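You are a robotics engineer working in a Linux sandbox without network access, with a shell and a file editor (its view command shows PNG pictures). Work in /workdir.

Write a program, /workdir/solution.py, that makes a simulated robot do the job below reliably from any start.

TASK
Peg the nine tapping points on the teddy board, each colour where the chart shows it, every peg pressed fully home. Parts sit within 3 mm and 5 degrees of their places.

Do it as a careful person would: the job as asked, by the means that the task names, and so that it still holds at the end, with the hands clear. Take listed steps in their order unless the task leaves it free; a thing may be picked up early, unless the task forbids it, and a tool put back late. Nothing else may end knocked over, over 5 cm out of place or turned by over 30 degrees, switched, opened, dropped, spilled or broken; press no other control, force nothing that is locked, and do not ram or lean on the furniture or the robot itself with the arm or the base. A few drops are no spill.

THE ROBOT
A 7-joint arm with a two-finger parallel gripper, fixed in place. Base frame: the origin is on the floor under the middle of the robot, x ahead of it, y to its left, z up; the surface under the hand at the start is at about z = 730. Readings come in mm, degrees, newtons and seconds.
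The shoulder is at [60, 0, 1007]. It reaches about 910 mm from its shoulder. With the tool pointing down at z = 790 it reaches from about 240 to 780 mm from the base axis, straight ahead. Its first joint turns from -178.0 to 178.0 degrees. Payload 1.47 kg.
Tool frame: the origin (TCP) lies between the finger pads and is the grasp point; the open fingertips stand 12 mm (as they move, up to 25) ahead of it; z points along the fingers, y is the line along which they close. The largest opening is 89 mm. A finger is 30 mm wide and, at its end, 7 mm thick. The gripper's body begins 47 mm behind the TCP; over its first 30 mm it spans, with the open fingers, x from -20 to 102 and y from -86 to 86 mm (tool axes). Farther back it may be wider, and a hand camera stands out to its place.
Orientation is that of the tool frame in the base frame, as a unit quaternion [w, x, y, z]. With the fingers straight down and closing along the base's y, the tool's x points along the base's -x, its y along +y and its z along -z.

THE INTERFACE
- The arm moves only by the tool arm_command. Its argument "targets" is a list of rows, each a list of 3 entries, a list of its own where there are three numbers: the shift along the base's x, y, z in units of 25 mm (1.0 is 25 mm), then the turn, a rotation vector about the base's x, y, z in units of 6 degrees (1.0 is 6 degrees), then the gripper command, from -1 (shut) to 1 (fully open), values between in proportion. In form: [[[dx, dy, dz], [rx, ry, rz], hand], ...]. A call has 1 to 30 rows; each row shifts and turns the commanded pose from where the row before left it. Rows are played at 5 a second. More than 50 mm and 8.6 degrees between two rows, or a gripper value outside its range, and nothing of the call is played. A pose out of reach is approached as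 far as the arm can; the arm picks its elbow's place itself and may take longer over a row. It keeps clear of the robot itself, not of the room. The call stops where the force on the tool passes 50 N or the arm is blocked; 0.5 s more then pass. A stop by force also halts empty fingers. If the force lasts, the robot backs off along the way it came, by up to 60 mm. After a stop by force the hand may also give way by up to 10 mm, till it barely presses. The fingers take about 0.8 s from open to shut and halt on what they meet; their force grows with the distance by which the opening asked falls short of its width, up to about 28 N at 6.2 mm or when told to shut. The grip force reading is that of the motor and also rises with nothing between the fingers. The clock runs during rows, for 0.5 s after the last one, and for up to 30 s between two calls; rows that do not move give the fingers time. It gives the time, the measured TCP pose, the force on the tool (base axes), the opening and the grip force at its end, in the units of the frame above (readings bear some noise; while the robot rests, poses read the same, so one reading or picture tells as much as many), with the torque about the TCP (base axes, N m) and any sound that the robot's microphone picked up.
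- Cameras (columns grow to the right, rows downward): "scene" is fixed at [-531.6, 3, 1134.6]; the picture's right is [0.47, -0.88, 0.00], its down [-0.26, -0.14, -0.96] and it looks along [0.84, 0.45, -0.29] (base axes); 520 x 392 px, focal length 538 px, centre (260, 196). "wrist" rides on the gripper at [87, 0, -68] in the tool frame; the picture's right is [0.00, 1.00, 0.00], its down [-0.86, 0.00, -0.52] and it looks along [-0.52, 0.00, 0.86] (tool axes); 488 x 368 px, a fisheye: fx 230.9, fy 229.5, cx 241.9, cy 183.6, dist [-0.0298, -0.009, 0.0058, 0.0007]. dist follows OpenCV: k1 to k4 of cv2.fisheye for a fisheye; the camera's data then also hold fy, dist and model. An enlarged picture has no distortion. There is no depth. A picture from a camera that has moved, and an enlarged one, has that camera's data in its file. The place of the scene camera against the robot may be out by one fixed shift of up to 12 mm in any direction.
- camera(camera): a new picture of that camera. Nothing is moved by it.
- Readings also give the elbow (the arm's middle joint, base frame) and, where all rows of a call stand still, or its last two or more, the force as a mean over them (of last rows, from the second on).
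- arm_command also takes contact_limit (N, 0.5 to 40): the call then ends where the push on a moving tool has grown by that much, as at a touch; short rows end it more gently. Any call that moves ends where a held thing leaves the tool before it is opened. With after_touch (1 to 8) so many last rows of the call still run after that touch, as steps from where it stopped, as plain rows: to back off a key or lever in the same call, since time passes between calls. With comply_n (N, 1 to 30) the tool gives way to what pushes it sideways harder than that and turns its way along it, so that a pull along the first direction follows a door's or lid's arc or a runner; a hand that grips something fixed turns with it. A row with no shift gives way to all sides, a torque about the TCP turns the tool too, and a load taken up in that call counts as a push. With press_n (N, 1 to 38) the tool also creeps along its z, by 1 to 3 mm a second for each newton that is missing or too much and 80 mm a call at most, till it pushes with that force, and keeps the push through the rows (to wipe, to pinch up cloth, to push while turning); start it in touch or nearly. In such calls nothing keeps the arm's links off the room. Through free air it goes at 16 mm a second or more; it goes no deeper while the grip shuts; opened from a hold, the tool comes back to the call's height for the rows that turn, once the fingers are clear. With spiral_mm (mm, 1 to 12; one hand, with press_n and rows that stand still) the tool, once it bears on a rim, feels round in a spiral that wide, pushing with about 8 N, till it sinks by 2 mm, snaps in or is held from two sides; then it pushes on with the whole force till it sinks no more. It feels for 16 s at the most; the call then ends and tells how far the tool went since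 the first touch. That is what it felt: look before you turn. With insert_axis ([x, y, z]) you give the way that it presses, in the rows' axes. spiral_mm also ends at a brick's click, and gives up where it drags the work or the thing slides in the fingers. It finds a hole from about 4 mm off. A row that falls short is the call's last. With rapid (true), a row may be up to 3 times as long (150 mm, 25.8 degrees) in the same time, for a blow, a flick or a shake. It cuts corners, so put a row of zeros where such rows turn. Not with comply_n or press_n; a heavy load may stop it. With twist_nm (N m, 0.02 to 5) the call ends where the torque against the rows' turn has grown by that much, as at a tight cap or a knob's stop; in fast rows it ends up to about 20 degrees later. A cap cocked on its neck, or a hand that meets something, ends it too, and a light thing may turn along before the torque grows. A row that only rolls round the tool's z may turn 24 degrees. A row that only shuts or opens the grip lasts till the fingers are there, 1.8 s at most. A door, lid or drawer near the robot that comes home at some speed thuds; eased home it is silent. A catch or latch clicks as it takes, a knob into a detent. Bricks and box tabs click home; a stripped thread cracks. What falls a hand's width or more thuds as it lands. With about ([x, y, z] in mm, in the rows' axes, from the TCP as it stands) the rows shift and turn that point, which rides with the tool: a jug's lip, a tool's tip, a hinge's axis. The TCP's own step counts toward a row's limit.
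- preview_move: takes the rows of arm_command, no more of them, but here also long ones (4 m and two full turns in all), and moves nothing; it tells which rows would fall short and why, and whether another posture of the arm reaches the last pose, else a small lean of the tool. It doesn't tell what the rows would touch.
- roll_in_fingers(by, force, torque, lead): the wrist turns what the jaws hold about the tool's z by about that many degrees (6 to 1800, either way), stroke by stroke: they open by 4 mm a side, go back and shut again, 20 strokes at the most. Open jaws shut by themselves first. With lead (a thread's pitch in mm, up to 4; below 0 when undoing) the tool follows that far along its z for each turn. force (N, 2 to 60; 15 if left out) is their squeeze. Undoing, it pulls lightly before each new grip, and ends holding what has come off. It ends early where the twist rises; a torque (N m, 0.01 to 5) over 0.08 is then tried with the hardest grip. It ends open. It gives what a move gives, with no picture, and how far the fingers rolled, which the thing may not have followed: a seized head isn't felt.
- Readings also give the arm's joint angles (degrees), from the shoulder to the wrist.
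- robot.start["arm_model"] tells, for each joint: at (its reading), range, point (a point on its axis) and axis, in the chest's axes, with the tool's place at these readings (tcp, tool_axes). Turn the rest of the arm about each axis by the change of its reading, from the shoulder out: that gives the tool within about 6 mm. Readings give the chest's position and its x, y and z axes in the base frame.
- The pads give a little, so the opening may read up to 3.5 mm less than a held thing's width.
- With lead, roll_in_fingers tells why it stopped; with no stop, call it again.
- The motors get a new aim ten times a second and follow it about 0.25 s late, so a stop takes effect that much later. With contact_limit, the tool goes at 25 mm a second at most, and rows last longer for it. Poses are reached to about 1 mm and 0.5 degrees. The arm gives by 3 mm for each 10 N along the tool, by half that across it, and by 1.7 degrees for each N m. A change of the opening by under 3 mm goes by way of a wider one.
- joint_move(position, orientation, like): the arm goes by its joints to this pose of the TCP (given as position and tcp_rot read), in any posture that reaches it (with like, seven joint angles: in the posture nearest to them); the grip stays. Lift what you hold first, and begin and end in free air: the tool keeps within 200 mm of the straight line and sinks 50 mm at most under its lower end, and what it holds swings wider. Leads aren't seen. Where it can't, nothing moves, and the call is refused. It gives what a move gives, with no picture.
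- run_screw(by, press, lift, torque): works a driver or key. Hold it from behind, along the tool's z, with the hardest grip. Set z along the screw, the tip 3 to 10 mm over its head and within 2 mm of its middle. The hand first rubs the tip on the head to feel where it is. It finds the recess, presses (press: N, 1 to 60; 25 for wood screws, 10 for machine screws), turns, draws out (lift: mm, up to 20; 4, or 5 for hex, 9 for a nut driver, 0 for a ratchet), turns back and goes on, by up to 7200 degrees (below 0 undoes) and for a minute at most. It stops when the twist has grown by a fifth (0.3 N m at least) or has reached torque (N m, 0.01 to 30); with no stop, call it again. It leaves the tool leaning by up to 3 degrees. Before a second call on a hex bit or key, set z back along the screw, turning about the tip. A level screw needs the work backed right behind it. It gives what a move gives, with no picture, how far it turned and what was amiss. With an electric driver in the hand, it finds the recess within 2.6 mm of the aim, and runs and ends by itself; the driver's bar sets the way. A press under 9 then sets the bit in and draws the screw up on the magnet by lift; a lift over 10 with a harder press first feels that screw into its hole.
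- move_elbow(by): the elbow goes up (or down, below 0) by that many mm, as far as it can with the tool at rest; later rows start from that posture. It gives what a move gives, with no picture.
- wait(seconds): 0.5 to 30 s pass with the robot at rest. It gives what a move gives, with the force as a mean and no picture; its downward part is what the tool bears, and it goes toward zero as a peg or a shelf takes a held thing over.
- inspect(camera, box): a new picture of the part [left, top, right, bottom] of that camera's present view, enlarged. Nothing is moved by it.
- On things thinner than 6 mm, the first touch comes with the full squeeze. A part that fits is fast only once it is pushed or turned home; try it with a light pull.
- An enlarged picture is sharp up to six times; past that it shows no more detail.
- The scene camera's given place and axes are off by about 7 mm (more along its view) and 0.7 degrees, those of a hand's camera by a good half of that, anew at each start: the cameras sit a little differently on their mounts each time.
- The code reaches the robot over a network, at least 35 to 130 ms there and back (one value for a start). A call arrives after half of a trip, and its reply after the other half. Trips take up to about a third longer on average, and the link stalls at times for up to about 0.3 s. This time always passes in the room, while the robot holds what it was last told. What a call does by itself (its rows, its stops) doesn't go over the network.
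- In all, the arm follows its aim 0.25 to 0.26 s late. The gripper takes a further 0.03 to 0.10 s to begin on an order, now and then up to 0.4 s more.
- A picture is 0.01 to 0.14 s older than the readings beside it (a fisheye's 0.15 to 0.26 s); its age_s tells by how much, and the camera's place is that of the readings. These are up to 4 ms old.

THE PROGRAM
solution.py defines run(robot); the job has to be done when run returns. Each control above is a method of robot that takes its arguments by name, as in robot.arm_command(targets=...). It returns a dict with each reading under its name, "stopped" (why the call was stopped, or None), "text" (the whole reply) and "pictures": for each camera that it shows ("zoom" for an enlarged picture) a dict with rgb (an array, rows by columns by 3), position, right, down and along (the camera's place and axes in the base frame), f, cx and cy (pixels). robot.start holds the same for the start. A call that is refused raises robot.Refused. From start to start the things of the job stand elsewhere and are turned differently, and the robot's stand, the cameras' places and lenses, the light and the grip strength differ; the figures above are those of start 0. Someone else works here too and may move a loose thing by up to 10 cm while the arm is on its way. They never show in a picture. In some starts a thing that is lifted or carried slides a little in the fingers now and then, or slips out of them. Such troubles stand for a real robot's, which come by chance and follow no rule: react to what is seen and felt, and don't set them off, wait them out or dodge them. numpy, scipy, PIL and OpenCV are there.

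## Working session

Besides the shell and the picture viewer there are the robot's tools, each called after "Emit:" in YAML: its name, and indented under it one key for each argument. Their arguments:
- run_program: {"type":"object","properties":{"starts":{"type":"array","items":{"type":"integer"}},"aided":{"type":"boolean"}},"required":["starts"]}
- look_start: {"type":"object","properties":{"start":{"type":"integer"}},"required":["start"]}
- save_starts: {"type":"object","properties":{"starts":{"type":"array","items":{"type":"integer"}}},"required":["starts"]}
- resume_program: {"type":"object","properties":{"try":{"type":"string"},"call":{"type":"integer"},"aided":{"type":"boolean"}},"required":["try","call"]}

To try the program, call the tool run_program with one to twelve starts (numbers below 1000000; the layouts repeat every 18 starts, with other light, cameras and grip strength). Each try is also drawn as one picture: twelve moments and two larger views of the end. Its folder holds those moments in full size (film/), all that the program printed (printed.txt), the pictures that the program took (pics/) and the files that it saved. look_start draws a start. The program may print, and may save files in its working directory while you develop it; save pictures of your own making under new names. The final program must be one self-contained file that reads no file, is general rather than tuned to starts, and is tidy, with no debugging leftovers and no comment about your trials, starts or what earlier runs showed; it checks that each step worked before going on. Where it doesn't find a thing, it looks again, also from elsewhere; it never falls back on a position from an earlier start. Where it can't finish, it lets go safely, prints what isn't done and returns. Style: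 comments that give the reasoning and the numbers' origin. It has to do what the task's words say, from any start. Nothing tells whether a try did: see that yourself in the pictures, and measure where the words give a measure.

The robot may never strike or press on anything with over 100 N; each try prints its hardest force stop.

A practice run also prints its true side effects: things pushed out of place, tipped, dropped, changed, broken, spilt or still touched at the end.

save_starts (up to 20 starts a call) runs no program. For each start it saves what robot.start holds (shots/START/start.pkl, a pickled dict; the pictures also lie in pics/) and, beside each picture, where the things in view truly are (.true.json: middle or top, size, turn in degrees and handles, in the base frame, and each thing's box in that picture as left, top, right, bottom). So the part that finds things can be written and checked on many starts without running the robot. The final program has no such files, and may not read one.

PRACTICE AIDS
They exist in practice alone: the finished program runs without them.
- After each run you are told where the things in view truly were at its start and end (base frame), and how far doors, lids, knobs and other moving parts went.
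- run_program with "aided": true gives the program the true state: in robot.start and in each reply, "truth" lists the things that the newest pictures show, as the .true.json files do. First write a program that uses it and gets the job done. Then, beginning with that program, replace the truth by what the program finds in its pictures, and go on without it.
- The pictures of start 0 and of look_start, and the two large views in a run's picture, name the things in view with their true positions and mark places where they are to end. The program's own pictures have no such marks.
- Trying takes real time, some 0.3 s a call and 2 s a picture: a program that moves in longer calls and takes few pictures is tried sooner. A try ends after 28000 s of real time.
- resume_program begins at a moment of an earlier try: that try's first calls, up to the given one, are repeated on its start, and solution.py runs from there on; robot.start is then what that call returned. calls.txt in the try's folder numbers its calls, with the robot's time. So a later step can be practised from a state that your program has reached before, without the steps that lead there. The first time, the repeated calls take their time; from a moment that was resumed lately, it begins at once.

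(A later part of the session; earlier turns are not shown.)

```bash
cd /workdir; cat dev/src/00_head* dev/src/10_arm* dev/src/20_space*
```

```text
"""Peg the nine tapping points of the teddy board as the chart shows them.

The hand camera is calibrated on the board's white rings, the chart is read,
and each peg is found, measured, gripped by its head and pressed in till it
snaps.  Grips and paths are picked by a search against a model of the hand
and of what stands on the table.  A peg that lies awkwardly is first pushed
into the open, or laid on the board and gripped anew.

Units: mm, degrees, newtons; the base frame unless other axes are named.
"""
from collections import namedtuple

import cv2
import numpy as np
from scipy.optimize import least_squares, linear_sum_assignment, minimize
from scipy.spatial.transform import Rotation

# ----------------------------------------------------------------- the things
# Sizes as measured in rectified pictures.  Board axes: origin in the middle of
# its top, y toward the bear's head, z up.
TABLE_Z = 730.0                     # from the task; refined by the calibration
BOARD = np.array([220.0, 300.0, 27.0])
STRIP = np.array([44.0, 230.0, 20.0])
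POINTS = {
    "top of the head": (0, 112), "eyebrow": (-25, 83), "side of the eye": (57, 62),
    "under the eye": (-37, 39), "under the nose": (0, 25), "chin": (0, -11),
    "collarbone": (-33, -40), "side of the paw": (-87, -50), "under the arm": (47, -74)}
HEAD_R, HEAD_L, STEM_R, STEM_L = 9.0, 22.0, 5.0, 14.0
DOME = 5.0                          # radius of the rounded edge at the head's top
TIP = HEAD_L / 2 + STEM_L           # from the middle of the head to the stem's end
CHART = np.array([420.0, 100.0, 297.0])     # an A3 sheet, and room for the prop behind it
CHART_LEAN = 30.0

X, Y, UP = np.eye(3)
FINGERS_DOWN = np.diag([-1.0, 1.0, -1.0])

# A peg is the middle of its head and the unit axis from there to its stem.
Peg = namedtuple("Peg", "head axis")
Box = namedtuple("Box", "middle axes half corner", defaults=[0.0])    # corner: radius in plan


class Trouble(Exception):
    """A step did not work; the caller looks again and tries anew."""


# ------------------------------------------------------------------- geometry
def norm(v):
    return np.sqrt(dot(v, v))


def unit(v):
    v = np.asarray(v, float)
    return v / np.maximum(norm(v), 1e-9)[..., None]


def dot(a, b):
    return np.einsum("...i,...i", a, b)


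def angle(a, b):
    """Angle between unit vectors."""
    return np.degrees(np.arccos(np.clip(dot(a, b), -1, 1)))


def rotation(vector):
    """Rotation matrices from rotation vectors in degrees."""
    return Rotation.from_rotvec(np.array(vector, float), degrees=True).as_matrix()


def turn(axis, degrees):
    return rotation(np.multiply.outer(degrees, axis))


def turn_between(start, end):
    """Rotation vector, in base axes, from one orientation to another."""
    return Rotation.from_matrix(end @ np.swapaxes(start, -1, -2)).as_rotvec(degrees=True)


def apply(matrices, vectors):
    return (matrices @ np.asarray(vectors, float)[..., None])[..., 0]


def across(axis):
    """Two unit vectors square to an axis and to each other, the first level."""
    first = unit(np.cross(UP, axis) + 1e-7 * np.cross(X, axis))
    return first, np.cross(axis, first)


def grid(*ranges):
    """All combinations of the given values, one array for each range."""
    return [a.ravel() for a in np.meshgrid(*[np.asarray(r, float) for r in ranges], indexing="ij")]


def orientation(lean, spin):
    """Tool orientation: fingers down, spun about the vertical, then leant."""
    return rotation(lean) @ turn(UP, spin) @ FINGERS_DOWN


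def lean_and_spin(tool):
    lean = unit(np.cross(-UP, tool[:, 2])) * angle(-UP, tool[:, 2])
    level = rotation(-lean) @ tool @ FINGERS_DOWN
    return lean, np.degrees(np.arctan2(level[1, 0], level[0, 0]))


def climb(score, start, spread, rounds=9, count=160):
    """Random search that narrows down on the best of its tries.  score(x, part)
    rates rows of parameters; `part` falls from 1 to 0 as the search narrows."""
    random = np.random.default_rng(0)
    best = np.array(start, float)
    for part in np.linspace(1, 0, rounds):
        tries = best + random.normal(size=(count, len(best))) * spread * 0.07 ** (1 - part)
        tries[0] = best
        best = tries[np.argsort(-score(tries, part))[:6]].mean(0)
    return score(best[None], 0)[0], best


def beyond(value, low, high):
    """How far a value lies outside a range."""
    return np.maximum(0, np.maximum(low - value, value - high))


# -------------------------------------------------------------------- the arm
FULL_GAP = 89.0
ROW_MM, ROW_DEG = 45.0, 8.2         # a little under the limits of a row


class Arm:
    """Moves the robot, and tells in closed form which poses it can take."""

    def __init__(self, robot):
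        self.robot, self.reading = robot, robot.start
        self.grip = 2 * self.gap / FULL_GAP - 1
        self.snapped = False
        self.missed = []            # poses that the robot failed to get to
        model = robot.start["arm_model"]
        point, axis = np.array(model["point"]), unit(model["axis"])
        self.shoulder = (np.array(robot.start["chest position"])
                         + point[1] @ np.array(robot.start["chest axes"]))
        upper, fore = point[3] - point[1], point[4] - point[3]
        hand = np.array(model["tcp"]) - point[4]
        self.upper, self.fore = norm(upper), norm(fore)
        # Both long links stand at an angle to their roll axes.
        self.upper_kink, self.fore_kink = angle(unit(upper), axis[2]), angle(unit(fore), axis[4])
        self.hand_along, self.hand_aside = hand @ axis[6], norm(np.cross(hand, axis[6]))

    @property
    def place(self):
        return np.array(self.reading["position"], float)

    @property
    def tool(self):
        w, x, y, z = self.reading["tcp_rot"]
        return Rotation.from_quat([x, y, z, w]).as_matrix()

    @property
    def gap(self):
        return self.reading["finger_gap"]

    @property
    def force(self):
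        return np.array(self.reading.get("mean force", self.reading["contact_force"]), float)

    def joints(self, places, tools):
        """Joint angles with the elbow straight up (third joint at zero).

        The wrist lies beside the tool's axis, on the side that the forearm
        comes from, so wrist and forearm are found in turns.  A pose out of
        reach comes out with the elbow fully stretched.
        """
        z = tools[:, :, 2]
        behind = places - self.hand_along * z - self.shoulder
        forearm = unit(behind * [1, 1, 0])
        for _ in range(8):
            aside = unit(forearm - dot(forearm, z)[:, None] * z)
            wrist = behind - self.hand_aside * aside
            span, out = norm(wrist), unit(wrist * [1, 1, 0])
            bend = np.arccos(np.clip((span ** 2 - self.upper ** 2 - self.fore ** 2)
                                     / (2 * self.upper * self.fore), -1, 1))
            rise = np.arctan2(self.fore * np.sin(bend), self.upper + self.fore * np.cos(bend))
            q2 = angle(unit(wrist), UP) - np.degrees(rise) - self.upper_kink
            q4 = np.degrees(bend) + self.upper_kink + self.fore_kink
            pitch = np.radians(q2 + q4)[:, None]
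            forearm = out * np.sin(pitch) + UP * np.cos(pitch)

        def about(axis, a, b):
            return np.degrees(np.arctan2(dot(np.cross(a, b), axis), dot(a, b)))

        return np.stack([about(UP, X, out), q2, 0 * q2, q4,
                         about(forearm, np.cross(UP, out), np.cross(forearm, z)),
                         angle(forearm, z), about(z, aside, tools[:, :, 0])], 1)

    def strain(self, places, tools):
        """Cost of the postures: 0 at ease, infinite near a joint's end, a
        stretched elbow (23 degrees) or a straight wrist."""
        q1, q2, _, q4, q5, q6, q7 = self.joints(places, tools).T
        cost = ((beyond(q4, 62, 155) / 14) ** 2 + (beyond(q6, 35, 130) / 16) ** 2
                + (beyond(q5, -50, 50) / 45) ** 2 + (beyond(q7, -100, 100) / 45) ** 2)
        unfit = (beyond(q1, -165, 165) + beyond(q2, -100, 105) + beyond(q4, 38, 174)
                 + beyond(q5, -115, 115) + beyond(q6, 14, 160) + beyond(q7, -158, 158))
        for place, tool in self.missed:         # so that the next try is a different one
            alike = np.abs(np.sum(tools * tool, 1))[:, 1:].min(1) > np.cos(np.radians(28))
            cost += 6 * (alike & (norm(places - place) < 50))
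        return np.where(unfit > 0, np.inf, cost)

    def sweep(self, start, end):
        """Poses a row apart from one pose to another.  The spin goes the way
        round that never points the camera at the shoulder, for there the last
        joint has its end."""
        leans, spins = [], []
        for place, tool in (start, end):
            lean, spin = lean_and_spin(tool)
            away = place - self.shoulder
            heading = np.degrees(np.arctan2(away[1], away[0]))
            leans.append(lean)
            spins.append(heading - (heading - spin) % 360)
        turning = abs(spins[1] - spins[0]) + norm(leans[1] - leans[0])
        rows = int(max(norm(end[0] - start[0]) / ROW_MM, turning / ROW_DEG)) + 1
        part = np.arange(1, rows + 1) / rows
        return (start[0] + np.outer(part, end[0] - start[0]),
                orientation(leans[0] + np.outer(part, leans[1] - leans[0]),
                            spins[0] + part * (spins[1] - spins[0])))

    def play(self, shifts, turns, rest=1, **options):
        """Plays rows, then some of rest; tells whether all of them ran."""
        rows = [[[float(v) for v in s / 25], [float(v) for v in t / 6], self.grip]
                for s, t in zip(shifts, turns)] + [[[0, 0, 0], [0, 0, 0], self.grip]] * rest
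        for first in range(0, len(rows), 30):
            self.reading = self.robot.arm_command(targets=rows[first:first + 30], **options)
            self.snapped |= "snap" in self.reading["text"]
            if self.reading["stopped"]:
                return False
        return True

    def follow(self, places, tools, **options):
        return self.play(np.diff(np.vstack([self.place, places]), axis=0),
                         turn_between(np.concatenate([[self.tool], tools[:-1]]), tools), **options)

    def shift(self, by, turning=np.zeros(3), step=20.0, **options):
        rows = int(max(norm(by) / step, norm(turning) / ROW_DEG)) + 1
        return self.play([by / rows] * rows, [turning / rows] * rows, **options)

    def move(self, place, tool, **options):
        return self.shift(place - self.place, turn_between(self.tool, tool), **options)

    def settle(self, place, tool):
        """Friction leaves a pose up to 1 mm off; small steps take most of it out."""
        for _ in range(3):
            if norm(place - self.place) < 0.8 and norm(turn_between(self.tool, tool)) < 0.8:
                break
            self.shift(0.6 * (place - self.place), 0.6 * turn_between(self.tool, tool))

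    def press(self, force, **options):
        """Creeps straight down till the tool pushes with that force."""
        self.play([], [], rest=6, press_n=force, insert_axis=[0, 0, -1], **options)

    def ease(self):
        """Gives way to a push from the side.  Holding a peg, the arm yields
        about 0.3 mm for each newton."""
        for _ in range(2):
            side = self.force * [1, 1, 0]
            if norm(side) > 1.6:
                self.shift(0.3 * side, rest=3)

    def aim_fingers(self, gap):
        """Sets the opening for the rows that follow."""
        self.grip = float(np.clip(2 * gap / FULL_GAP - 1, -1, 1))

    def set_fingers(self, gap):
        self.aim_fingers(gap)
        self.play([], [], rest=3)

    def twist(self):
        """How far the joints are from the posture that the plans assume.  With
        the upper arm upright, its first and third joint drift against each other."""
        return np.abs(self.joints(self.place[None], self.tool[None])[0] - self.reading["joint angles"]).max()

    def untwist(self):
        """In free air: goes back to that posture."""
        wanted = self.joints(self.place[None], self.tool[None])[0]
        x, y, z, w = (float(v) for v in Rotation.from_matrix(self.tool).as_quat())
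        try:
            self.reading = self.robot.joint_move(
                position=self.place.tolist(), orientation=[w, x, y, z], like=wanted.tolist())
        except self.robot.Refused:
            pass                    # the present posture still works, if less well


# ------------------------------------------------------------ room to move in
FINGER_END, FINGER_HALF = 25.0, 15.0    # the nearly shut fingers, in tool axes
HAND_CAMERA = np.array([87.0, 0.0, -68.0])


def hand_shape(gap):
    """The hand as balls (x, y, z, radius) in tool axes, after the task's
    figures and pictures of it from the front and the side.  The pads, which
    work closest to other things, are points along their edges."""
    inner = gap / 2
    half = [(x, inner + y, FINGER_END, 0) for x in np.linspace(-13.5, 13.5, 10) for y in (0, 7)]
    half += [(x, inner + y, z, 0) for x in (-FINGER_HALF, FINGER_HALF) for y in (0, 7)
             for z in (23.5, 20.5, 17, 13, 9, 4, -2, -8, -14)]
    half += [(x, inner + 14.5, z, 0) for x in (-8, -3, 3, 8) for z in (14, 9, 3, -4, -12)]  # pad's backing
    half += [(x, inner + 7, z, 7) for x in (-9, 9) for z in (-22, -33)]     # knuckle
    half += [(0, inner + 24, -39, 12), (0, inner + 43, -50, 10)]            # linkage
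    half += [(x, y, -59, 14) for x in (-10, 15) for y in (13, 39)]          # body
    half += [(0, 22, -90, 34), (0, 18, -125, 39)]
    half += [(-52, y, z, 5) for y in (5, 15) for z in (-89, -103, -117)]    # box at its back
    half += [(x, 7, z, 9) for x, z in ((84, -82), (96, -75), (104, -88), (91, -95))]  # camera
    half = np.array(half, float)
    # The camera's bracket, the flange, and the wrist in whichever way it points.
    middle = [(65, 0, -108, 12), (0, 0, -170, 55), (0, 0, -247, 120)]
    return np.vstack([half, half * [1, -1, 1, 1], middle])


def peg_shape(peg):
    """A peg as balls."""
    return np.array([[*(peg.head + s * peg.axis), r] for s, r in
                     ((-2, HEAD_R), (2, HEAD_R), (14, STEM_R), (TIP - STEM_R, STEM_R))])


def corner_distance(a, b):
    """Distance from a corner, given those from its two sides; below 0 inside."""
    return np.hypot(np.maximum(a, 0), np.maximum(b, 0)) + np.minimum(np.maximum(a, b), 0)


def box_distance(points, box):
    x, y, z = np.moveaxis(np.abs((points - box.middle) @ box.axes) - box.half, -1, 0)
    return corner_distance(corner_distance(x + box.corner, y + box.corner) - box.corner, z)


def peg_distance(points, peg):
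    offset = points - peg.head
    lengthwise = offset @ peg.axis
    radial = np.sqrt(np.maximum(dot(offset, offset) - lengthwise ** 2, 0))
    return np.minimum(corner_distance(np.abs(lengthwise) - HEAD_L / 2, radial - HEAD_R),
                      corner_distance(np.abs(lengthwise - TIP + STEM_L / 2) - STEM_L / 2, radial - STEM_R))


class Table:
    """What is known to stand on the table."""

    def __init__(self, origin, yaw):
        self.set_board(origin, yaw)
        self.white = None           # the colour of the board's rings in the hand camera
        self.chart = None           # Box
        self.clutter = []           # Boxes: the strips and other low things
        self.pegs = {}              # colour: Peg, loose or in the board

    def set_board(self, origin, yaw):
        self.origin, self.yaw, self.axes = np.array(origin, float), yaw, turn(UP, yaw)
        self.z = self.origin[2] - BOARD[2]
        self.board = Box(self.at(0, 0, -BOARD[2] / 2), self.axes, BOARD / 2)

    def at(self, x, y, z=0.0):
        """Base coordinates of board coordinates."""
        return self.origin + np.stack(np.broadcast_arrays(x, y, z), -1) @ self.axes.T

    def on_board(self, points):
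        """Board coordinates of base coordinates."""
        return (points - self.origin) @ self.axes

    def boxes(self):
        # Tall things stand behind the board, so the hand keeps this side of the
        # chart's back; till the chart is found, this side of the board's far edge.
        limit = 170 if self.chart is None else 360
        back = Box(self.at(0, limit + 500), self.axes, np.array([2000, 500, 2000]))
        return [self.board, back] + self.clutter + ([self.chart] if self.chart else [])

    def distance(self, points):
        """From points to the nearest thing other than a peg."""
        return np.min([box_distance(points, box) for box in self.boxes()], 0)

    def clearance(self, places, tools, shape, without=(), far=40.0):
        """Least distance, up to `far`, from a shape at each pose to anything."""
        points = (places[:, None] + shape[:, :3] @ np.swapaxes(tools, 1, 2)).reshape(-1, 3)
        radius = np.tile(shape[:, 3], len(places))
        foot = points[:, 2] - radius
        room = np.minimum(foot - self.z, far)
        for box in self.boxes():
            near = np.flatnonzero(foot < box.middle[2] + np.abs(box.axes[2]) @ box.half + far)
            room[near] = np.minimum(room[near], box_distance(points[near], box) - radius[near])
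        low = np.flatnonzero(foot < self.origin[2] + HEAD_L + STEM_L + far)
        for colour, peg in self.pegs.items():
            if colour not in without:
                near = low[norm(points[low] - peg.head) < far + TIP + radius[low]]
                room[near] = np.minimum(room[near], peg_distance(points[near], peg) - radius[near])
        return room.reshape(len(places), -1).min(1)

    def hidden(self, eyes, target, without=()):
        """For each eye, whether something stands between it and a point."""
        ways = unit(eyes - target)
        probe = np.array([[0, 0, s, 0] for s in (12, 20, 30, 42, 56, 80, 120)], float)
        tools = np.stack([*across(ways), ways], -1)
        return self.clearance(np.tile(target, (len(eyes), 1)), tools, probe, without) < 4


def find_path(arm, table, goal, shape, without=()):
    """Rows from the present pose to a goal: straight if that is clear, else
    higher up, else by way of the open space over the board's near half."""
    start = (arm.place, arm.tool)
    ends = table.clearance(np.array([start[0], goal[0]]), np.array([start[1], goal[1]]), shape, without)
    wanted = min(14.0, ends.min() - 1)
    routes = []
    for rise in (0, 25, 60, 120):
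        first, last = (start[0] + rise * UP, start[1]), (goal[0] + rise * UP, goal[1])
        routes.append([first, last])
        for x, y in ((0, -40), (-130, -90), (130, -90), (0, -170)):
            between = table.at(x, y)
            between[2] = max(first[0][2], last[0][2])
            routes.append([first, (between, start[1]), (between, goal[1]), last])
            halfway = arm.sweep(first, last)[1]
            routes.append([first, (between, halfway[len(halfway) // 2]), last])
    best = None
    for route in routes:
        stops = [start] + route + [goal]
        legs = [arm.sweep(a, b) for a, b in zip(stops, stops[1:])
                if norm(a[0] - b[0]) + norm(a[1] - b[1]).sum() > 1e-6] or [arm.sweep(start, goal)]
        places, tools = (np.concatenate(part) for part in zip(*legs))
        # Rows lie up to 45 mm apart, so two more poses between them are checked.
        before = np.vstack([start[0], places[:-1]])
        room = min(table.clearance(places + part * (before - places), tools, shape, without).min()
                   for part in (0, 1 / 3, 2 / 3))
        # The robot may start in a pose that the plans would avoid: such rows
        # count only once it has left them.
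        unfit = np.isinf(arm.strain(places, tools))
        if np.isinf(arm.strain(start[0][None], start[1][None])[0]):
            unfit &= np.cumsum(~unfit) > 0
        fault = max(0, wanted - room) + 2 * unfit.sum()
        if room > min(3.0, wanted) and (best is None or fault < best[0]):
            best = (fault, places, tools)
            if fault == 0:
                break
    if best is None:
        raise Trouble("no clear path")
    return best[1:]


def travel(arm, table, place, tool, held=None, without=(), within=5.0):
    """Takes the hand, and the peg that it may hold (in tool axes), to within some mm of a pose."""
    shape = hand_shape(max(arm.gap, (arm.grip + 1) * FULL_GAP / 2))
    if held is not None:
        shape = np.vstack([shape, peg_shape(held)])

    def go(*goal):
        if not arm.follow(*find_path(arm, table, goal, shape, without), rest=2):
            raise Trouble("stopped on the way: " + str(arm.reading["stopped"]))

    # A twisted shoulder can meet the robot's stand.  It is put right high over
    # the board, where the hand has room to swing.
    for limit in (100, 40):
        if arm.twist() > limit:
            go(table.at(0, -60, 200), orientation(np.zeros(3), table.yaw + 270))
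            arm.untwist()
        go(place, tool)
        if norm(arm.place - place) < within and norm(turn_between(arm.tool, tool)) < 0.6 * within:
            return
    arm.missed.append((place, tool))
    raise Trouble("the arm fell short of its pose")


def find_view(arm, table, target, distance, prefer, without=(), spread=0.0):
    """A pose from which the hand camera sees a point from that distance.

    prefer(rays, tools) gives the cost of looking along each ray.  The part of
    the picture that the fingers leave free reaches from 36 degrees behind the
    tool's z to 13 before it; `spread` degrees of it are kept round the point.
    """
    size, heading = grid((15, 30, 45), range(0, 360, 45))
    leans = np.vstack([np.zeros(3), size[:, None] * turn(UP, heading)[:, :, 0]])
    bearings = np.unique(np.clip([-26, -12, 2], min(-12, spread - 36), max(-12, 13 - spread)))
    lean, spin, bearing = grid(range(len(leans)), range(0, 360, 15), bearings)
    tools = orientation(leans[lean.astype(int)], spin)
    rays = apply(tools, turn(Y, bearing)[:, :, 2])
    places = target - distance * rays - apply(tools, HAND_CAMERA)
    cost = (arm.strain(places, tools) + prefer(rays, tools)
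            + norm(turn_between(arm.tool, tools)) / 90 + norm(places - arm.place) / 400)
    order = np.argsort(cost)[:np.isfinite(cost).sum()]
    for first in range(0, len(order), 100):
        some = order[first:first + 100]
        good = table.clearance(places[some], tools[some], hand_shape(30)) > 18
        if target[2] < table.origin[2] + HEAD_L + STEM_L:      # nothing hides a high point
            good &= ~table.hidden(target - distance * rays[some], target, without)
        if good.any():
            return places[some[good][0]], tools[some[good][0]]
    raise Trouble("no pose to look from")


def along(ray, slack=12.0):
    """A preference for views along a ray."""
    return lambda rays, tools: (angle(rays, unit(ray)) / slack) ** 2
```

```bash
cd /workdir; cat dev/src/30_camera* dev/src/40_board* dev/src/45_chart* dev/src/50_pegs*
```

```text
# ------------------------------------------------------------------- pictures
class View:
    """A picture and its camera.  `mount` corrects the camera's given place
    and axes: a shift and a rotation vector, both in its own axes."""

    def __init__(self, picture, mount=np.zeros(6)):
        self.picture, self.rgb = picture, picture["rgb"].astype(np.float32)
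        self.size = np.array(self.rgb.shape[1::-1])
        self.focal = np.array([picture["f"], picture.get("fy", picture["f"])])
        # OpenCV counts from the middle of the first pixel, the robot from its corner.
        self.centre = np.array([picture["cx"], picture["cy"]]) - 0.5
        self.set_mount(mount)

    def set_mount(self, mount):
        given = np.stack([unit(self.picture[k]) for k in ("right", "down", "along")], 1)
        self.eye = np.array(self.picture["position"]) + given @ mount[:3]
        self.axes = given @ rotation(mount[3:])

    def pixels(self, points):
        local = (points - self.eye) @ self.axes
        if self.picture.get("model") == "fisheye":
            off = np.arctan2(norm(local[..., :2]), local[..., 2])
            bent = off * np.polyval([*self.picture["dist"][::-1], 1], np.minimum(off, 1.3) ** 2)
            flat = unit(local[..., :2]) * bent[..., None]
        else:
            flat = local[..., :2] / np.maximum(local[..., 2:], 1e-3)
        return self.centre + self.focal * flat

    def covers(self, pixels, margin=0):
        return ((pixels >= margin) & (pixels <= self.size - 1 - margin)).all(-1)

    def sample(self, pixels, image=None):
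        """Colours at an array of pixels with two leading axes."""
        return cv2.remap(self.rgb if image is None else image,
                         np.clip(pixels, -9, 9999).astype(np.float32), None,
                         cv2.INTER_LINEAR, borderMode=cv2.BORDER_REPLICATE)

    def box(self, points):
        """The square of the picture that holds these points."""
        pixels = self.pixels(points)
        low, high = np.clip(pixels.min(0), 0, self.size), np.clip(pixels.max(0), 0, self.size)
        half = np.clip((high - low).max() / 2, 30, self.size.min() / 2)
        middle = np.clip((low + high) / 2, half, self.size - half)
        return [float(v) for v in (*(middle - half), *(middle + half))]


class Eyes:
    """Takes the hand camera's pictures."""

    def __init__(self, robot, arm):
        self.robot, self.arm, self.mount = robot, arm, np.zeros(6)
        # The start picture, carried along with the tool, tells where a point
        # will appear, which spares a whole picture before each enlarged one.
        self.guide = View(robot.start["pictures"]["wrist"])
        self.guide_pose = (arm.place, arm.tool)

    def whole(self, camera="wrist"):
        picture = self.robot.camera(camera=camera)["pictures"][camera]
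        return View(picture, self.mount if camera == "wrist" else np.zeros(6))

    def enlarged(self, middle, radius):
        """An enlarged picture of a ball."""
        local = (middle - self.arm.place) @ self.arm.tool
        rim = local + radius * np.vstack([(a, -a) for a in across(unit(local - HAND_CAMERA))])
        box = self.guide.box(self.guide_pose[0] + rim @ self.guide_pose[1].T)
        return View(self.robot.inspect(camera="wrist", box=box)["pictures"]["zoom"], self.mount)


# Colours against the white of the board's rings, scaled to their largest part.
HUES = {"red": (1, .32, .31), "orange": (1, .53, .23), "yellow": (1, .88, .21),
        "green": (.44, 1, .53), "blue": (.27, .43, 1), "purple": (.65, .39, 1),
        "pink": (1, .60, .84), "white": (.93, .95, 1), "black": (.89, .92, 1)}
WOODS = {"stem": (1, .70, .45), "strip": (1, .70, .60)}
DARK = 0.36                         # black is darker than this part of white


def likeness(rgb, colour, pale):
    """From 0 to 1, how well white-balanced pixels suit a peg's colour or a
    wood.  Gloss pales a colour; `pale` is the part of it that has to be left."""
    value = np.maximum(np.maximum(rgb[..., 0], rgb[..., 1]), rgb[..., 2]) + 1e-3
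    tint, pure = rgb / value[..., None] - 1, np.float32({**HUES, **WOODS}[colour]) - 1
    off = tint - np.clip(tint @ pure / (pure @ pure), pale, 1.3)[..., None] * pure
    # Grain weighs more in the dark, and black mirrors the colour of what is near it.
    slack = 0.07 + 0.05 / value if colour == "black" else 0.11 + 0.015 / value
    like = 1 / (1 + (dot(off, off) / slack ** 2) ** 2)
    if colour == "black":
        return like / (1 + (value * pale ** 0.3 / DARK) ** 8)
    return like / (1 + ((0.27 if colour == "white" else 0.09) / value) ** 6)


# ------------------------------------------------------- the board, the chart
# The printed bear as ellipses (x, y, half width, half height) in board axes.
BEAR_FUR = ((0, 52, 77, 75), (0, -72, 62, 67), (-61, 116, 26, 26), (61, 116, 26, 26),
            (-72, -46, 33, 19), (72, -46, 33, 19), (-54, -123, 27, 22), (54, -123, 27, 22))
BEAR_LIGHT = ((0, -86, 31, 36), (0, 28, 26, 27), (-61, 116, 14, 14), (61, 116, 14, 14),
              (-56, -123, 14, 11), (56, -123, 14, 11))
RING_R = 9.5                        # the white ring round each hole
HOLE_R = 5.7


def tones(rgb):
    """Brightness, redness and yellowness as logarithms, so that the light only
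    adds to them.  Redness sets the fur off best and is weighted most."""
    red, green, blue = np.moveaxis(np.log(rgb + 12), -1, 0)
    return np.stack([(red + green + blue) / 10, 5 * (red - green), (green - blue) / 2], -1).astype(np.float32)


def bear(x, y):
    """The tones of the bear's picture at these board coordinates."""
    def within(ellipses):
        return np.any([np.hypot((x - a) / w, (y - b) / h) < 1 for a, b, w, h in ellipses], 0)

    rgb = np.full(x.shape + (3,), 160, np.float32)
    rgb[(np.abs(x) < BOARD[0] / 2) & (np.abs(y) < BOARD[1] / 2)] = (195, 160, 110)
    rgb[within(BEAR_FUR)] = (140, 90, 58)
    rgb[within(BEAR_LIGHT)] = (180, 140, 90)
    return tones(rgb)


def plane(origin, u, v, us, vs):
    """A grid of points on a plane: columns along u, rows along v."""
    return origin + np.multiply.outer(us, u)[None] + np.multiply.outer(vs, v)[:, None]


def flat_tones(view, points):
    """The picture laid onto a grid of points; what it doesn't show is blank."""
    pixels = view.pixels(points)
    flat, seen = tones(view.sample(pixels)), view.covers(pixels)
    flat[~seen] = flat[seen].mean(0) if seen.any() else 0
    return flat


def best_match(image, template):
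    """The highest correlation of a template, and the (column, row) of its middle."""
    _, score, _, corner = cv2.minMaxLoc(cv2.matchTemplate(image, template, cv2.TM_CCOEFF_NORMED))
    return score, np.array(corner) + (np.array(template.shape[1::-1]) - 1) / 2


def match_board(view, around, reach, step, yaws):
    """(score, origin, yaw) of the best match for the board within reach of a point."""
    ticks = np.arange(-reach - 170, reach + 171, step)
    template = bear(*np.meshgrid(np.arange(-120, 121, step), np.arange(-160, 161, step)))
    found = []
    for yaw in yaws:
        axes = turn(UP, yaw)
        score, cell = best_match(flat_tones(view, plane(around, *axes.T[:2], ticks, ticks)), template)
        found.append((score, around + axes[:, :2] @ (ticks[0] + step * cell), yaw))
    return max(found, key=lambda f: f[0])


def spot_board(view, around, reach):
    _, origin, yaw = match_board(view, around, reach, 8, range(0, 360, 9))
    return match_board(view, origin, 24, 2, yaw + np.arange(-8, 9, 2))


def find_ring(view, guess, reach):
    """The point of the board's plane, near a guess, where a view shows an open
    hole in its white ring; None if it shows none."""
    step = 0.25
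    ticks = np.arange(-reach - 12, reach + 12.01, step)
    pixels = view.pixels(plane(guess, X, Y, ticks, ticks))
    if not view.covers(pixels[len(ticks) // 2, len(ticks) // 2], 12):
        return None
    # White stands out from brown and tan best in blue; dark print is levelled off.
    flat = np.log(view.sample(pixels)[..., 2] + 12)
    flat = np.maximum(flat, np.median(flat))
    radius = np.hypot(*np.meshgrid(*[np.arange(-12, 12.01, step)] * 2))
    ring = cv2.GaussianBlur(((radius > HOLE_R) & (radius < RING_R)).astype(np.float32), (0, 0), 2)
    score, cell = best_match(flat, ring)
    if score < 0.55:                # a ring scores over 0.7, other print under 0.35
        return None
    # The ring's outer edge is the more exact one: the hole's wall blurs the inner.
    middle = guess + np.append(ticks[0] + step * cell, 0)
    ways, radii = turn(UP, np.arange(0, 360, 10))[:, :, 0], np.arange(RING_R - 1.5, RING_R + 1.5, 0.1)
    blue = view.sample(view.pixels(middle + ways[:, None] * radii[:, None]))[..., 2]
    fall = np.maximum(-np.diff(blue, axis=1), 0) ** 3 + 1e-9
    edge = fall @ (radii[1:] + radii[:-1]) / 2 / fall.sum(1)
    fit = least_squares(lambda c: ways[:, :2] @ c[:2] + c[2] - edge, [0, 0, RING_R],
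                        loss="cauchy", f_scale=0.15)
    return middle + np.append(fit.x[:2], 0)


def calibrate(views, table, mount):
    """Fits the board's pose and the hand camera's mount to the rings in views
    from different sides.  Gives the mount; the board is set in the table."""
    spots = np.array(list(POINTS.values()))
    seen = []
    for view in views:
        guide, rings = table, table.at(*spots.T)
        if view.covers(view.pixels(rings)).all():
            guide = Table(*match_board(view, table.origin, 30, 2, table.yaw + np.arange(-4, 5, 2))[1:])
        for spot in spots[angle(unit(view.eye - rings), UP) < 50]:
            ring = find_ring(view, guide.at(*spot), 6)
            if ring is not None:
                seen.append((view, spot, view.pixels(ring)))
    if len(seen) < 15:
        raise Trouble("the board's rings were not seen")

    def misfit(x):
        table.set_board(x[:3], x[3])
        for view in views:
            view.set_mount(x[4:])
        # In mm at the board; the mount is held weakly to the task's 4 mm and 0.4 degrees.
        off = [(view.pixels(table.at(*spot)) - pixel) / view.focal * norm(table.origin - view.eye)
               for view, spot, pixel in seen]
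        return np.concatenate(off + [0.15 * x[4:] / [4, 4, 4, 0.4, 0.4, 0.4]])

    fit = least_squares(misfit, [*table.origin, table.yaw, *mount], loss="soft_l1", f_scale=0.3)
    if np.median(np.abs(misfit(fit.x))) > 0.5:
        raise Trouble("the board's rings do not fit its pattern")
    return fit.x[4:]


def ring_white(views, table):
    """The colour that white has in this light, from the board's rings."""
    circle = (HOLE_R + RING_R) / 2 * turn(UP, np.arange(0, 360, 30))[:, :, 0]
    rings = table.at(*np.array(list(POINTS.values())).T)[:, None] + circle
    return np.median([view.sample(view.pixels(rings)) for view in views], (0, 1, 2))


def read_chart(view, table):
    """Finds the chart by its picture of the board; gives its Box and, for each
    colour, the name of the point that has a dot of it."""
    def panel(poses):
        axes = turn(UP, table.yaw + poses[:, 2]) @ turn(X, -CHART_LEAN)
        return table.at(poses[:, 0], poses[:, 1], -BOARD[2]), axes

    def printed(poses, x, y):
        # The picture has 0.92 of the board's size and lies on the sheet's left half.
        foot, axes = panel(poses)
        return foot[:, None] + np.stack([0.92 * x - 99, 0 * x, 0.92 * y + 157.5], 1) @ np.swapaxes(axes, 1, 2)

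    spots = np.array(list(POINTS.values()), float)
    x, y = grid(np.arange(-116, 117, 8), np.arange(-156, 157, 8))
    bare = np.hypot(x[:, None] - spots[:, 0], y[:, None] - spots[:, 1]).min(1) > 17
    x, y = x[bare], y[bare]
    template = unit((bear(x, y) - bear(x, y).mean(0)).ravel())
    picture = tones(cv2.GaussianBlur(view.rgb, (0, 0), 2))

    def score(poses, _=None):
        shown = view.sample(view.pixels(printed(poses, x, y)), picture)
        return unit((shown - shown.mean(1, keepdims=True)).reshape(len(poses), -1)) @ template

    poses = np.stack(grid(range(-160, 241, 16), range(170, 341, 14), (-14, 0, 14)), 1)
    start = poses[np.argmax(np.concatenate([score(part) for part in np.array_split(poses, 8)]))]
    match, pose = climb(score, start, np.array([10, 10, 6]), rounds=12, count=80)
    x, y = grid((-4, 0, 4), (-4, 0, 4))
    pixels = view.pixels(np.concatenate([printed(pose[None], a + x, b + y) for a, b in spots]))
    if match < 0.8 or not view.covers(pixels).all():
        raise Trouble("the chart was not seen")
    # The sheet leans out of the light, so its brightest dots set the level.
    dots = np.median(view.sample(pixels), 1) / table.white
    dots /= np.sort(dots.max(1))[-2]
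    like = np.array([likeness(dots, colour, 0.8) for colour in HUES])
    colours, places = linear_sum_assignment(-np.log(like + 1e-6))
    if like[colours, places].min() < 0.05:
        raise Trouble("the chart's colours were not made out")
    foot, axes = panel(pose[None])
    return (Box(foot[0] + axes[0] @ (CHART * [0, 0.5, 0.5]), axes[0], CHART / 2),
            {list(HUES)[c]: list(POINTS)[p] for c, p in zip(colours, places)})


def find_strips(views, table):
    """Boxes for the brown strips, one on each side of the board, from the step
    between brown and grey along their outlines."""
    browns = [np.float32(likeness(cv2.GaussianBlur(view.rgb, (0, 0), 1) / table.white, "strip", 0.6))
              for view in views]
    outward = np.repeat([X, -X, Y, -Y], (9, 9, 3, 3), 0)
    lengthwise = np.concatenate([np.linspace(-0.9, 0.9, n) for n in (9, 9, 3, 3)])
    rim = (outward + lengthwise[:, None] * np.cross(UP, outward)) * STRIP / 2

    def score(poses, part):
        axes = np.swapaxes(turn(UP, table.yaw + poses[:, 2]), 1, 2)
        feet, ways = table.at(poses[:, :1], poses[:, 1:2], -BOARD[2]) + rim @ axes, outward @ axes
        steps = seen = 0
        for view, brown in zip(views, browns):
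            # A side that faces the eye ends at its foot, any other at its top.
            edge = feet + (dot(ways, view.eye - feet) < 0)[..., None] * STRIP[2] * UP
            inner, outer = (view.pixels(edge + way * (1.2 + 8 * part) * ways) for way in (-1, 1))
            covered = view.covers(inner) & view.covers(outer)
            steps += covered * (view.sample(inner, brown) - view.sample(outer, brown))
            seen += covered
        return (steps / np.maximum(seen, 1)).mean(1)

    strips = []
    for side in (-1, 1):
        poses = np.stack(grid(side * np.arange(135, 270, 10), range(-120, 141, 16), range(-24, 25, 8)), 1)
        _, pose = climb(score, poses[np.argmax(score(poses, 1))], np.array([5, 9, 4]))
        if score(pose[None], 1)[0] > 0.3:       # a strip scores about 0.7
            middle = table.at(*pose[:2], STRIP[2] / 2 - BOARD[2])
            strips.append(Box(middle, turn(UP, table.yaw + pose[2]), STRIP / 2))
    return strips


def find_clutter(views, table):
    """Boxes round the other things, which are brightly coloured, wider than a
    peg and no higher than a strip: where every view shows colour at that height."""
    step, ticks = 2.0, np.arange(-440, 441, 2.0)
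    points = plane(table.at(0, 0, STRIP[2] - BOARD[2] - 4), X, Y, ticks, ticks)
    coloured, seen = np.zeros((2, *points.shape[:2]))
    for view in views:
        pixels = view.pixels(points)
        rgb = view.sample(pixels) / table.white
        coloured += view.covers(pixels) & (rgb.min(-1) + 0.03 < 0.72 * rgb.max(-1))
        seen += view.covers(pixels)
    mask = ((coloured > 0.7 * seen) & (table.distance(points) > 10)).astype(np.uint8)
    for action, size in ((cv2.MORPH_OPEN, 2), (cv2.MORPH_CLOSE, 5)):    # specks go, lettering fills
        mask = cv2.morphologyEx(mask, action, np.ones((size, size), np.uint8))
    boxes = []
    for contour in cv2.findContours(mask, cv2.RETR_EXTERNAL, cv2.CHAIN_APPROX_SIMPLE)[0]:
        middle, size, yaw = cv2.minAreaRect(contour)
        size, area = step * np.array(size), step ** 2 * cv2.contourArea(contour)
        if 36 < size.min() < 100 and area > 0.6 * size.prod():
            # What the corners lack tells their radius.  Rims are duller: 3 mm more.
            corner = min(np.sqrt(max(size.prod() - area, 0) / (4 - np.pi)), size.min() / 2)
            place = np.append(points[0, 0, :2] + step * np.array(middle), table.z + STRIP[2] / 2)
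            boxes.append(Box(place, turn(UP, yaw), np.append(size / 2 + 3, STRIP[2] / 2), corner + 3))
    return boxes


# ------------------------------------------------------------------- the pegs
def outline_pattern():
    """Where a peg's outline is tested: place along the axis, radius, radius
    of the edge's rounding, angle round the axis, and 1 for the stem."""
    rows = []
    for part, radius, sides, ends in (
            (0, HEAD_R, np.linspace(-5.5, 9.5, 7), ((-HEAD_L / 2, DOME, -1, 11), (HEAD_L / 2, 0.5, 1, 9))),
            (1, STEM_R, np.linspace(13, 22.5, 5), ((TIP, 2.0, 1, 7),))):
        rows += [(s, radius, 0, a, part) for s in sides for a in (0, np.pi)]
        for s, rounding, way, count in ends:
            rows += [(s - way * rounding, radius - rounding, rounding, way * a, part)
                     for a in (np.arange(count) + 0.5) * np.pi / count]
    return np.array(rows).T


OUTLINE = outline_pattern()
ON_STEM = OUTLINE[4] > 0
BOARD_GLOW = np.float32([1, 0.78, 0.6])     # the light that the board throws on a peg's sides


def outline(heads, axes, eye):
    """For pegs in many poses: points of the outline seen from an eye, their
    outward directions, and which of them the head doesn't hide."""
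    s, radius, rounding, around = OUTLINE[:4]
    cos, sin = np.cos(around), np.sin(around)
    ray = unit(heads + 5 * axes - eye)
    facing = dot(ray, axes)[:, None] + 1e-9
    side = unit(np.cross(axes, ray) + 1e-9)
    frame = np.stack([axes, side, np.sign(facing) * np.cross(axes, side)], 1)
    # Seen aslant, each end is an ellipse; these are its normals.
    normals = unit(np.stack(np.broadcast_arrays(cos * (np.abs(facing) + 1e-3), sin), -1))
    outward = normals @ np.stack([side, np.cross(ray, side)], 1)
    points = heads[:, None] + np.stack([s, radius * cos, radius * sin], 1) @ frame
    points += rounding[:, None] * outward
    past_head = radius * sin + (s - HEAD_L / 2) * np.sqrt(np.maximum(1 / facing ** 2 - 1, 0))
    return points, outward, ~ON_STEM | (facing < 0) | (np.hypot(radius * cos, past_head) > HEAD_R + 0.5)


class Edges:
    """Tells how sharply a view changes across the outlines of pegs."""

    def __init__(self, view, table):
        self.view = view
        self.rgb = cv2.GaussianBlur(view.rgb, (0, 0), 0.8) / np.float32(table.white)
        self.roots = np.sqrt(self.rgb)

    def steps(self, points, outward, width):
        """The change within `width` mm of each point; also the point's pixel, and
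        the step from there that leads just clear of the edge."""
        middle = self.view.pixels(points)
        step = self.view.pixels(points + outward) - middle
        reach = step * max(width, 0.8 / np.median(norm(step)))
        inner, outer = (self.view.sample(middle + way * reach, self.roots) for way in (-1, 1))
        return norm(inner - outer), middle, reach + 0.6 * step


class Evidence(Edges):
    """Tells how well pegs of one colour, in many poses, suit a view."""

    def __init__(self, view, colour, table):
        super().__init__(view, table)
        self.colour, self.board = colour, table.board
        head, warmed = likeness(self.rgb, colour, 0.4), likeness(self.rgb / BOARD_GLOW, colour, 0.6)
        self.like = np.float32(np.dstack([head, np.maximum(head, warmed), likeness(self.rgb, "stem", 0.5)]))

    def __call__(self, heads, axes, width):
        """Mean over the outline of: an edge lies within `width`, with the right
        colour inside.  Where it lacks, the outline counts against the pose."""
        view = self.view
        points, outward, shown = outline(heads, axes, view.eye)
        edge, middle, beside = self.steps(points, outward, width)
        inner, outer = (view.sample(middle + way * beside, self.like) for way in (-1, 1))
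        on_board = box_distance(heads - TIP * UP, self.board)[:, None] < 5
        head = np.where(on_board, inner[..., 1], inner[..., 0])
        good = edge / (edge + 0.06) * np.where(ON_STEM, inner[..., 2], head)
        if self.colour != "white":      # the grey table looks like white in shade
            good *= np.where(ON_STEM, 1, 1 - 0.3 * outer[..., 0])
        shown[:, ON_STEM] &= box_distance(points[:, ON_STEM], self.board) > 0      # else it is in a hole
        return ((good - 0.25) * (shown & view.covers(middle))).mean(1)


def fit_peg(evidence, guess, spread):
    """(score, Peg) for the best pose within some mm of a guess.  Pegs mostly
    stand or lie flat, so any other tilt needs clear evidence."""
    ways = np.array(across(guess.axis))

    def score(x, part):
        axes = unit(guess.axis + x[:, 3:] @ ways)
        askew = np.abs((angle(axes, UP) + 45) % 90 - 45)
        return (np.mean([e(x[:, :3], axes, 0.3 + 1.2 * part ** 2) for e in evidence], 0)
                - 0.05 * askew / (askew + 6))

    best, x = climb(score, [*guess.head, 0, 0], np.array([spread] * 3 + [0.15] * 2))
    return best, Peg(x[:3], unit(guess.axis + x[3:] @ ways))


def search_peg(evidence, near, reach):
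    """(score, Peg) for a peg whose head is near a point, whichever way it lies."""
    random = np.random.default_rng(0)
    fits = []
    # Each range of tilts has a search of its own, lest a lucky try crowd it out.
    for tilts in ((0, 8), (15, 65), (80, 100), (100, 130)):
        lean = random.uniform(*tilts, (1200, 1)) * turn(UP, random.uniform(0, 360, 1200))[:, :, 0]
        heads, axes = near + random.normal(size=lean.shape) * reach / 2, -rotation(lean)[:, :, 2]
        for width in (3.5, 2.5, 1.7):
            best = np.argsort(-np.mean([e(heads, axes, width) for e in evidence], 0))[:20]
            guess = Peg(heads[best[0]], axes[best[0]])
            heads, axes = np.repeat(heads[best], 20, 0), np.repeat(axes[best], 20, 0)
            heads = heads + random.normal(size=heads.shape) * width / 2
            axes = unit(axes + random.normal(size=axes.shape) * width * tilts[1] ** 0.5 / 200)
        fits.append(fit_peg(evidence, guess, 1.5))
    return max(fits, key=lambda f: f[0])


def fit_held(shots, held):
    """The Peg, in tool axes, that shots (Edges, place, tool) show in the fingers.

    In the hand's shade colours mislead, so it goes by the edges that are in
    every shot and thus ride with the hand.  The peg can only slide and turn
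    between the pads.  The camera tells depth poorly, so small moves are favoured,
    and those that go with the peg's weight more than level ones."""
    def poses(x):
        return held.head + x[:, :3], apply(turn(Y, x[:, 3]), held.axis)

    def score(x, part):
        heads, axes = poses(x)
        edge = np.inf
        for edges, place, tool in shots:
            points, outward, shown = outline(place + heads @ tool.T, axes @ tool.T, edges.view.eye)
            edge = np.minimum(edge, edges.steps(points, outward, 0.22 + 1.2 * part ** 2)[0])
        return (((edge / (edge + 0.03) - 0.33) * shown).mean(1)
                - 0.012 * np.log1p(dot(x, x / np.array([3, 1, 3, 6]) ** 2))
                - (x[:, :3] @ tool.T) ** 2 @ [0.0015, 0.0015, 0.0005])

    tries = np.random.default_rng(0).normal(size=(3000, 4)) * [4, 0, 4, 12]
    starts = [np.zeros(4), *tries[np.argsort(-score(tries, 1))[:2]]]
    _, x = max((climb(score, start, np.array([1.5, 0.4, 1.5, 5])) for start in starts), key=lambda f: f[0])
    return Peg(*(part[0] for part in poses(x[None])))


def blobs(view, scale, colour, white):
    """Two maps of a view with `scale` pixels for each mm: how well a patch suits
    a colour, and how much it looks like a head, which is ringed by something else."""
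    shrink = min(1.0, 0.7 / scale)
    rgb = cv2.resize(view.rgb, None, fx=shrink, fy=shrink, interpolation=cv2.INTER_AREA) / np.float32(white)
    scale *= shrink
    like = cv2.GaussianBlur(likeness(rgb, colour, 0.7), (0, 0), 2.5 * scale)
    level = like
    if colour == "white":           # it is a fifth brighter than the grey table, and no more
        level = cv2.GaussianBlur(5 * np.log(rgb.mean(-1) + 0.05), (0, 0), 2.5 * scale)
    if colour == "orange":          # it has the hue of the bear's fur, but twice as much of it
        level = cv2.GaussianBlur(2 * np.log(np.abs(rgb[..., 0] - rgb[..., 2]) + 0.05), (0, 0), 2.5 * scale)
    ring = np.sort([np.roll(level, np.round(19 * scale * way[:2]).astype(int), (0, 1))
                    for way in turn(UP, np.arange(0, 360, 30))[:, :, 0]], 0)[-3]
    maps = np.dstack([like, np.clip(level - ring, 0, 1) * like])
    return cv2.resize(maps.astype(np.float32), tuple(view.size))


def possible_pegs(views, table, colour, around, reach):
    """(score, Peg) for what may be a peg of a colour within reach of a point, best first.

    Blobs that line up in several views give places, from a lying head's height
    to that of one standing on the board; the outline decides between them."""
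    ticks = np.arange(-reach, reach + 1, 3.0)
    points = np.concatenate([plane(np.append(around[:2], table.z + height), X, Y, ticks, ticks)
                             for height in (9, 17, 25, 31, 37, 45, 52)])
    sums, seen = np.zeros((*points.shape[:2], 2)), np.zeros(points.shape[:2])
    for view in views:
        pixels = view.pixels(points)
        covered = view.covers(pixels, 8)
        if covered.any():
            scale = view.focal[0] / np.median(norm(points[covered][::20] - view.eye))
            sums += covered[..., None] * view.sample(pixels, blobs(view, scale, colour, table.white))
            seen += covered
    keep = (seen > 1) & (sums[..., 0] > 0.25 * seen) & (sums[..., 1] > 0.03 * seen)
    # Print on the board or the chart is no peg: a head stands off them.
    keep[keep] = table.distance(points[keep]) > 6
    points, votes = points[keep], sums[keep, 1] / (seen[keep] + 2)
    if not len(points):
        return []
    evidence = [Evidence(view, colour, table) for view in views]
    rankings = [votes]
    if colour == "black":           # against a dark gap it makes no blob, but has its outline
        points, votes = (a[np.argsort(-votes)[:6000]] for a in (points, votes))
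        standing = np.tile(-UP, (len(points), 1))
        rankings = [votes, np.sum([e(points, standing, 2.0) for e in evidence], 0)
                    / (2 + np.sum([v.covers(v.pixels(points)) for v in views], 0))]
    found, fresh = [], np.ones(len(points), bool)
    for ranking in rankings * 3:
        i = np.argmax(ranking * fresh)
        if not fresh[i] or ranking[i] < 0.55 * ranking.max():
            continue
        fresh &= norm((points - points[i]) * [1, 1, 0.3]) > 16
        showing = sorted((e for e in evidence if e.view.covers(e.view.pixels(points[i]), 8)),
                         key=lambda e: norm(points[i] - e.view.eye) / e.view.focal[0])[:4]
        # Of a white peg, the lit top makes the blob.
        score, peg = search_peg(showing, points[i] - (6 * UP if colour == "white" else 0), 9)
        if score > 0.05 and table.distance(peg.head) > 5.5:
            found.append((score + votes[i] / 3, score, peg))
    return [(score, peg) for _, score, peg in sorted(found, key=lambda f: -f[0])]
```

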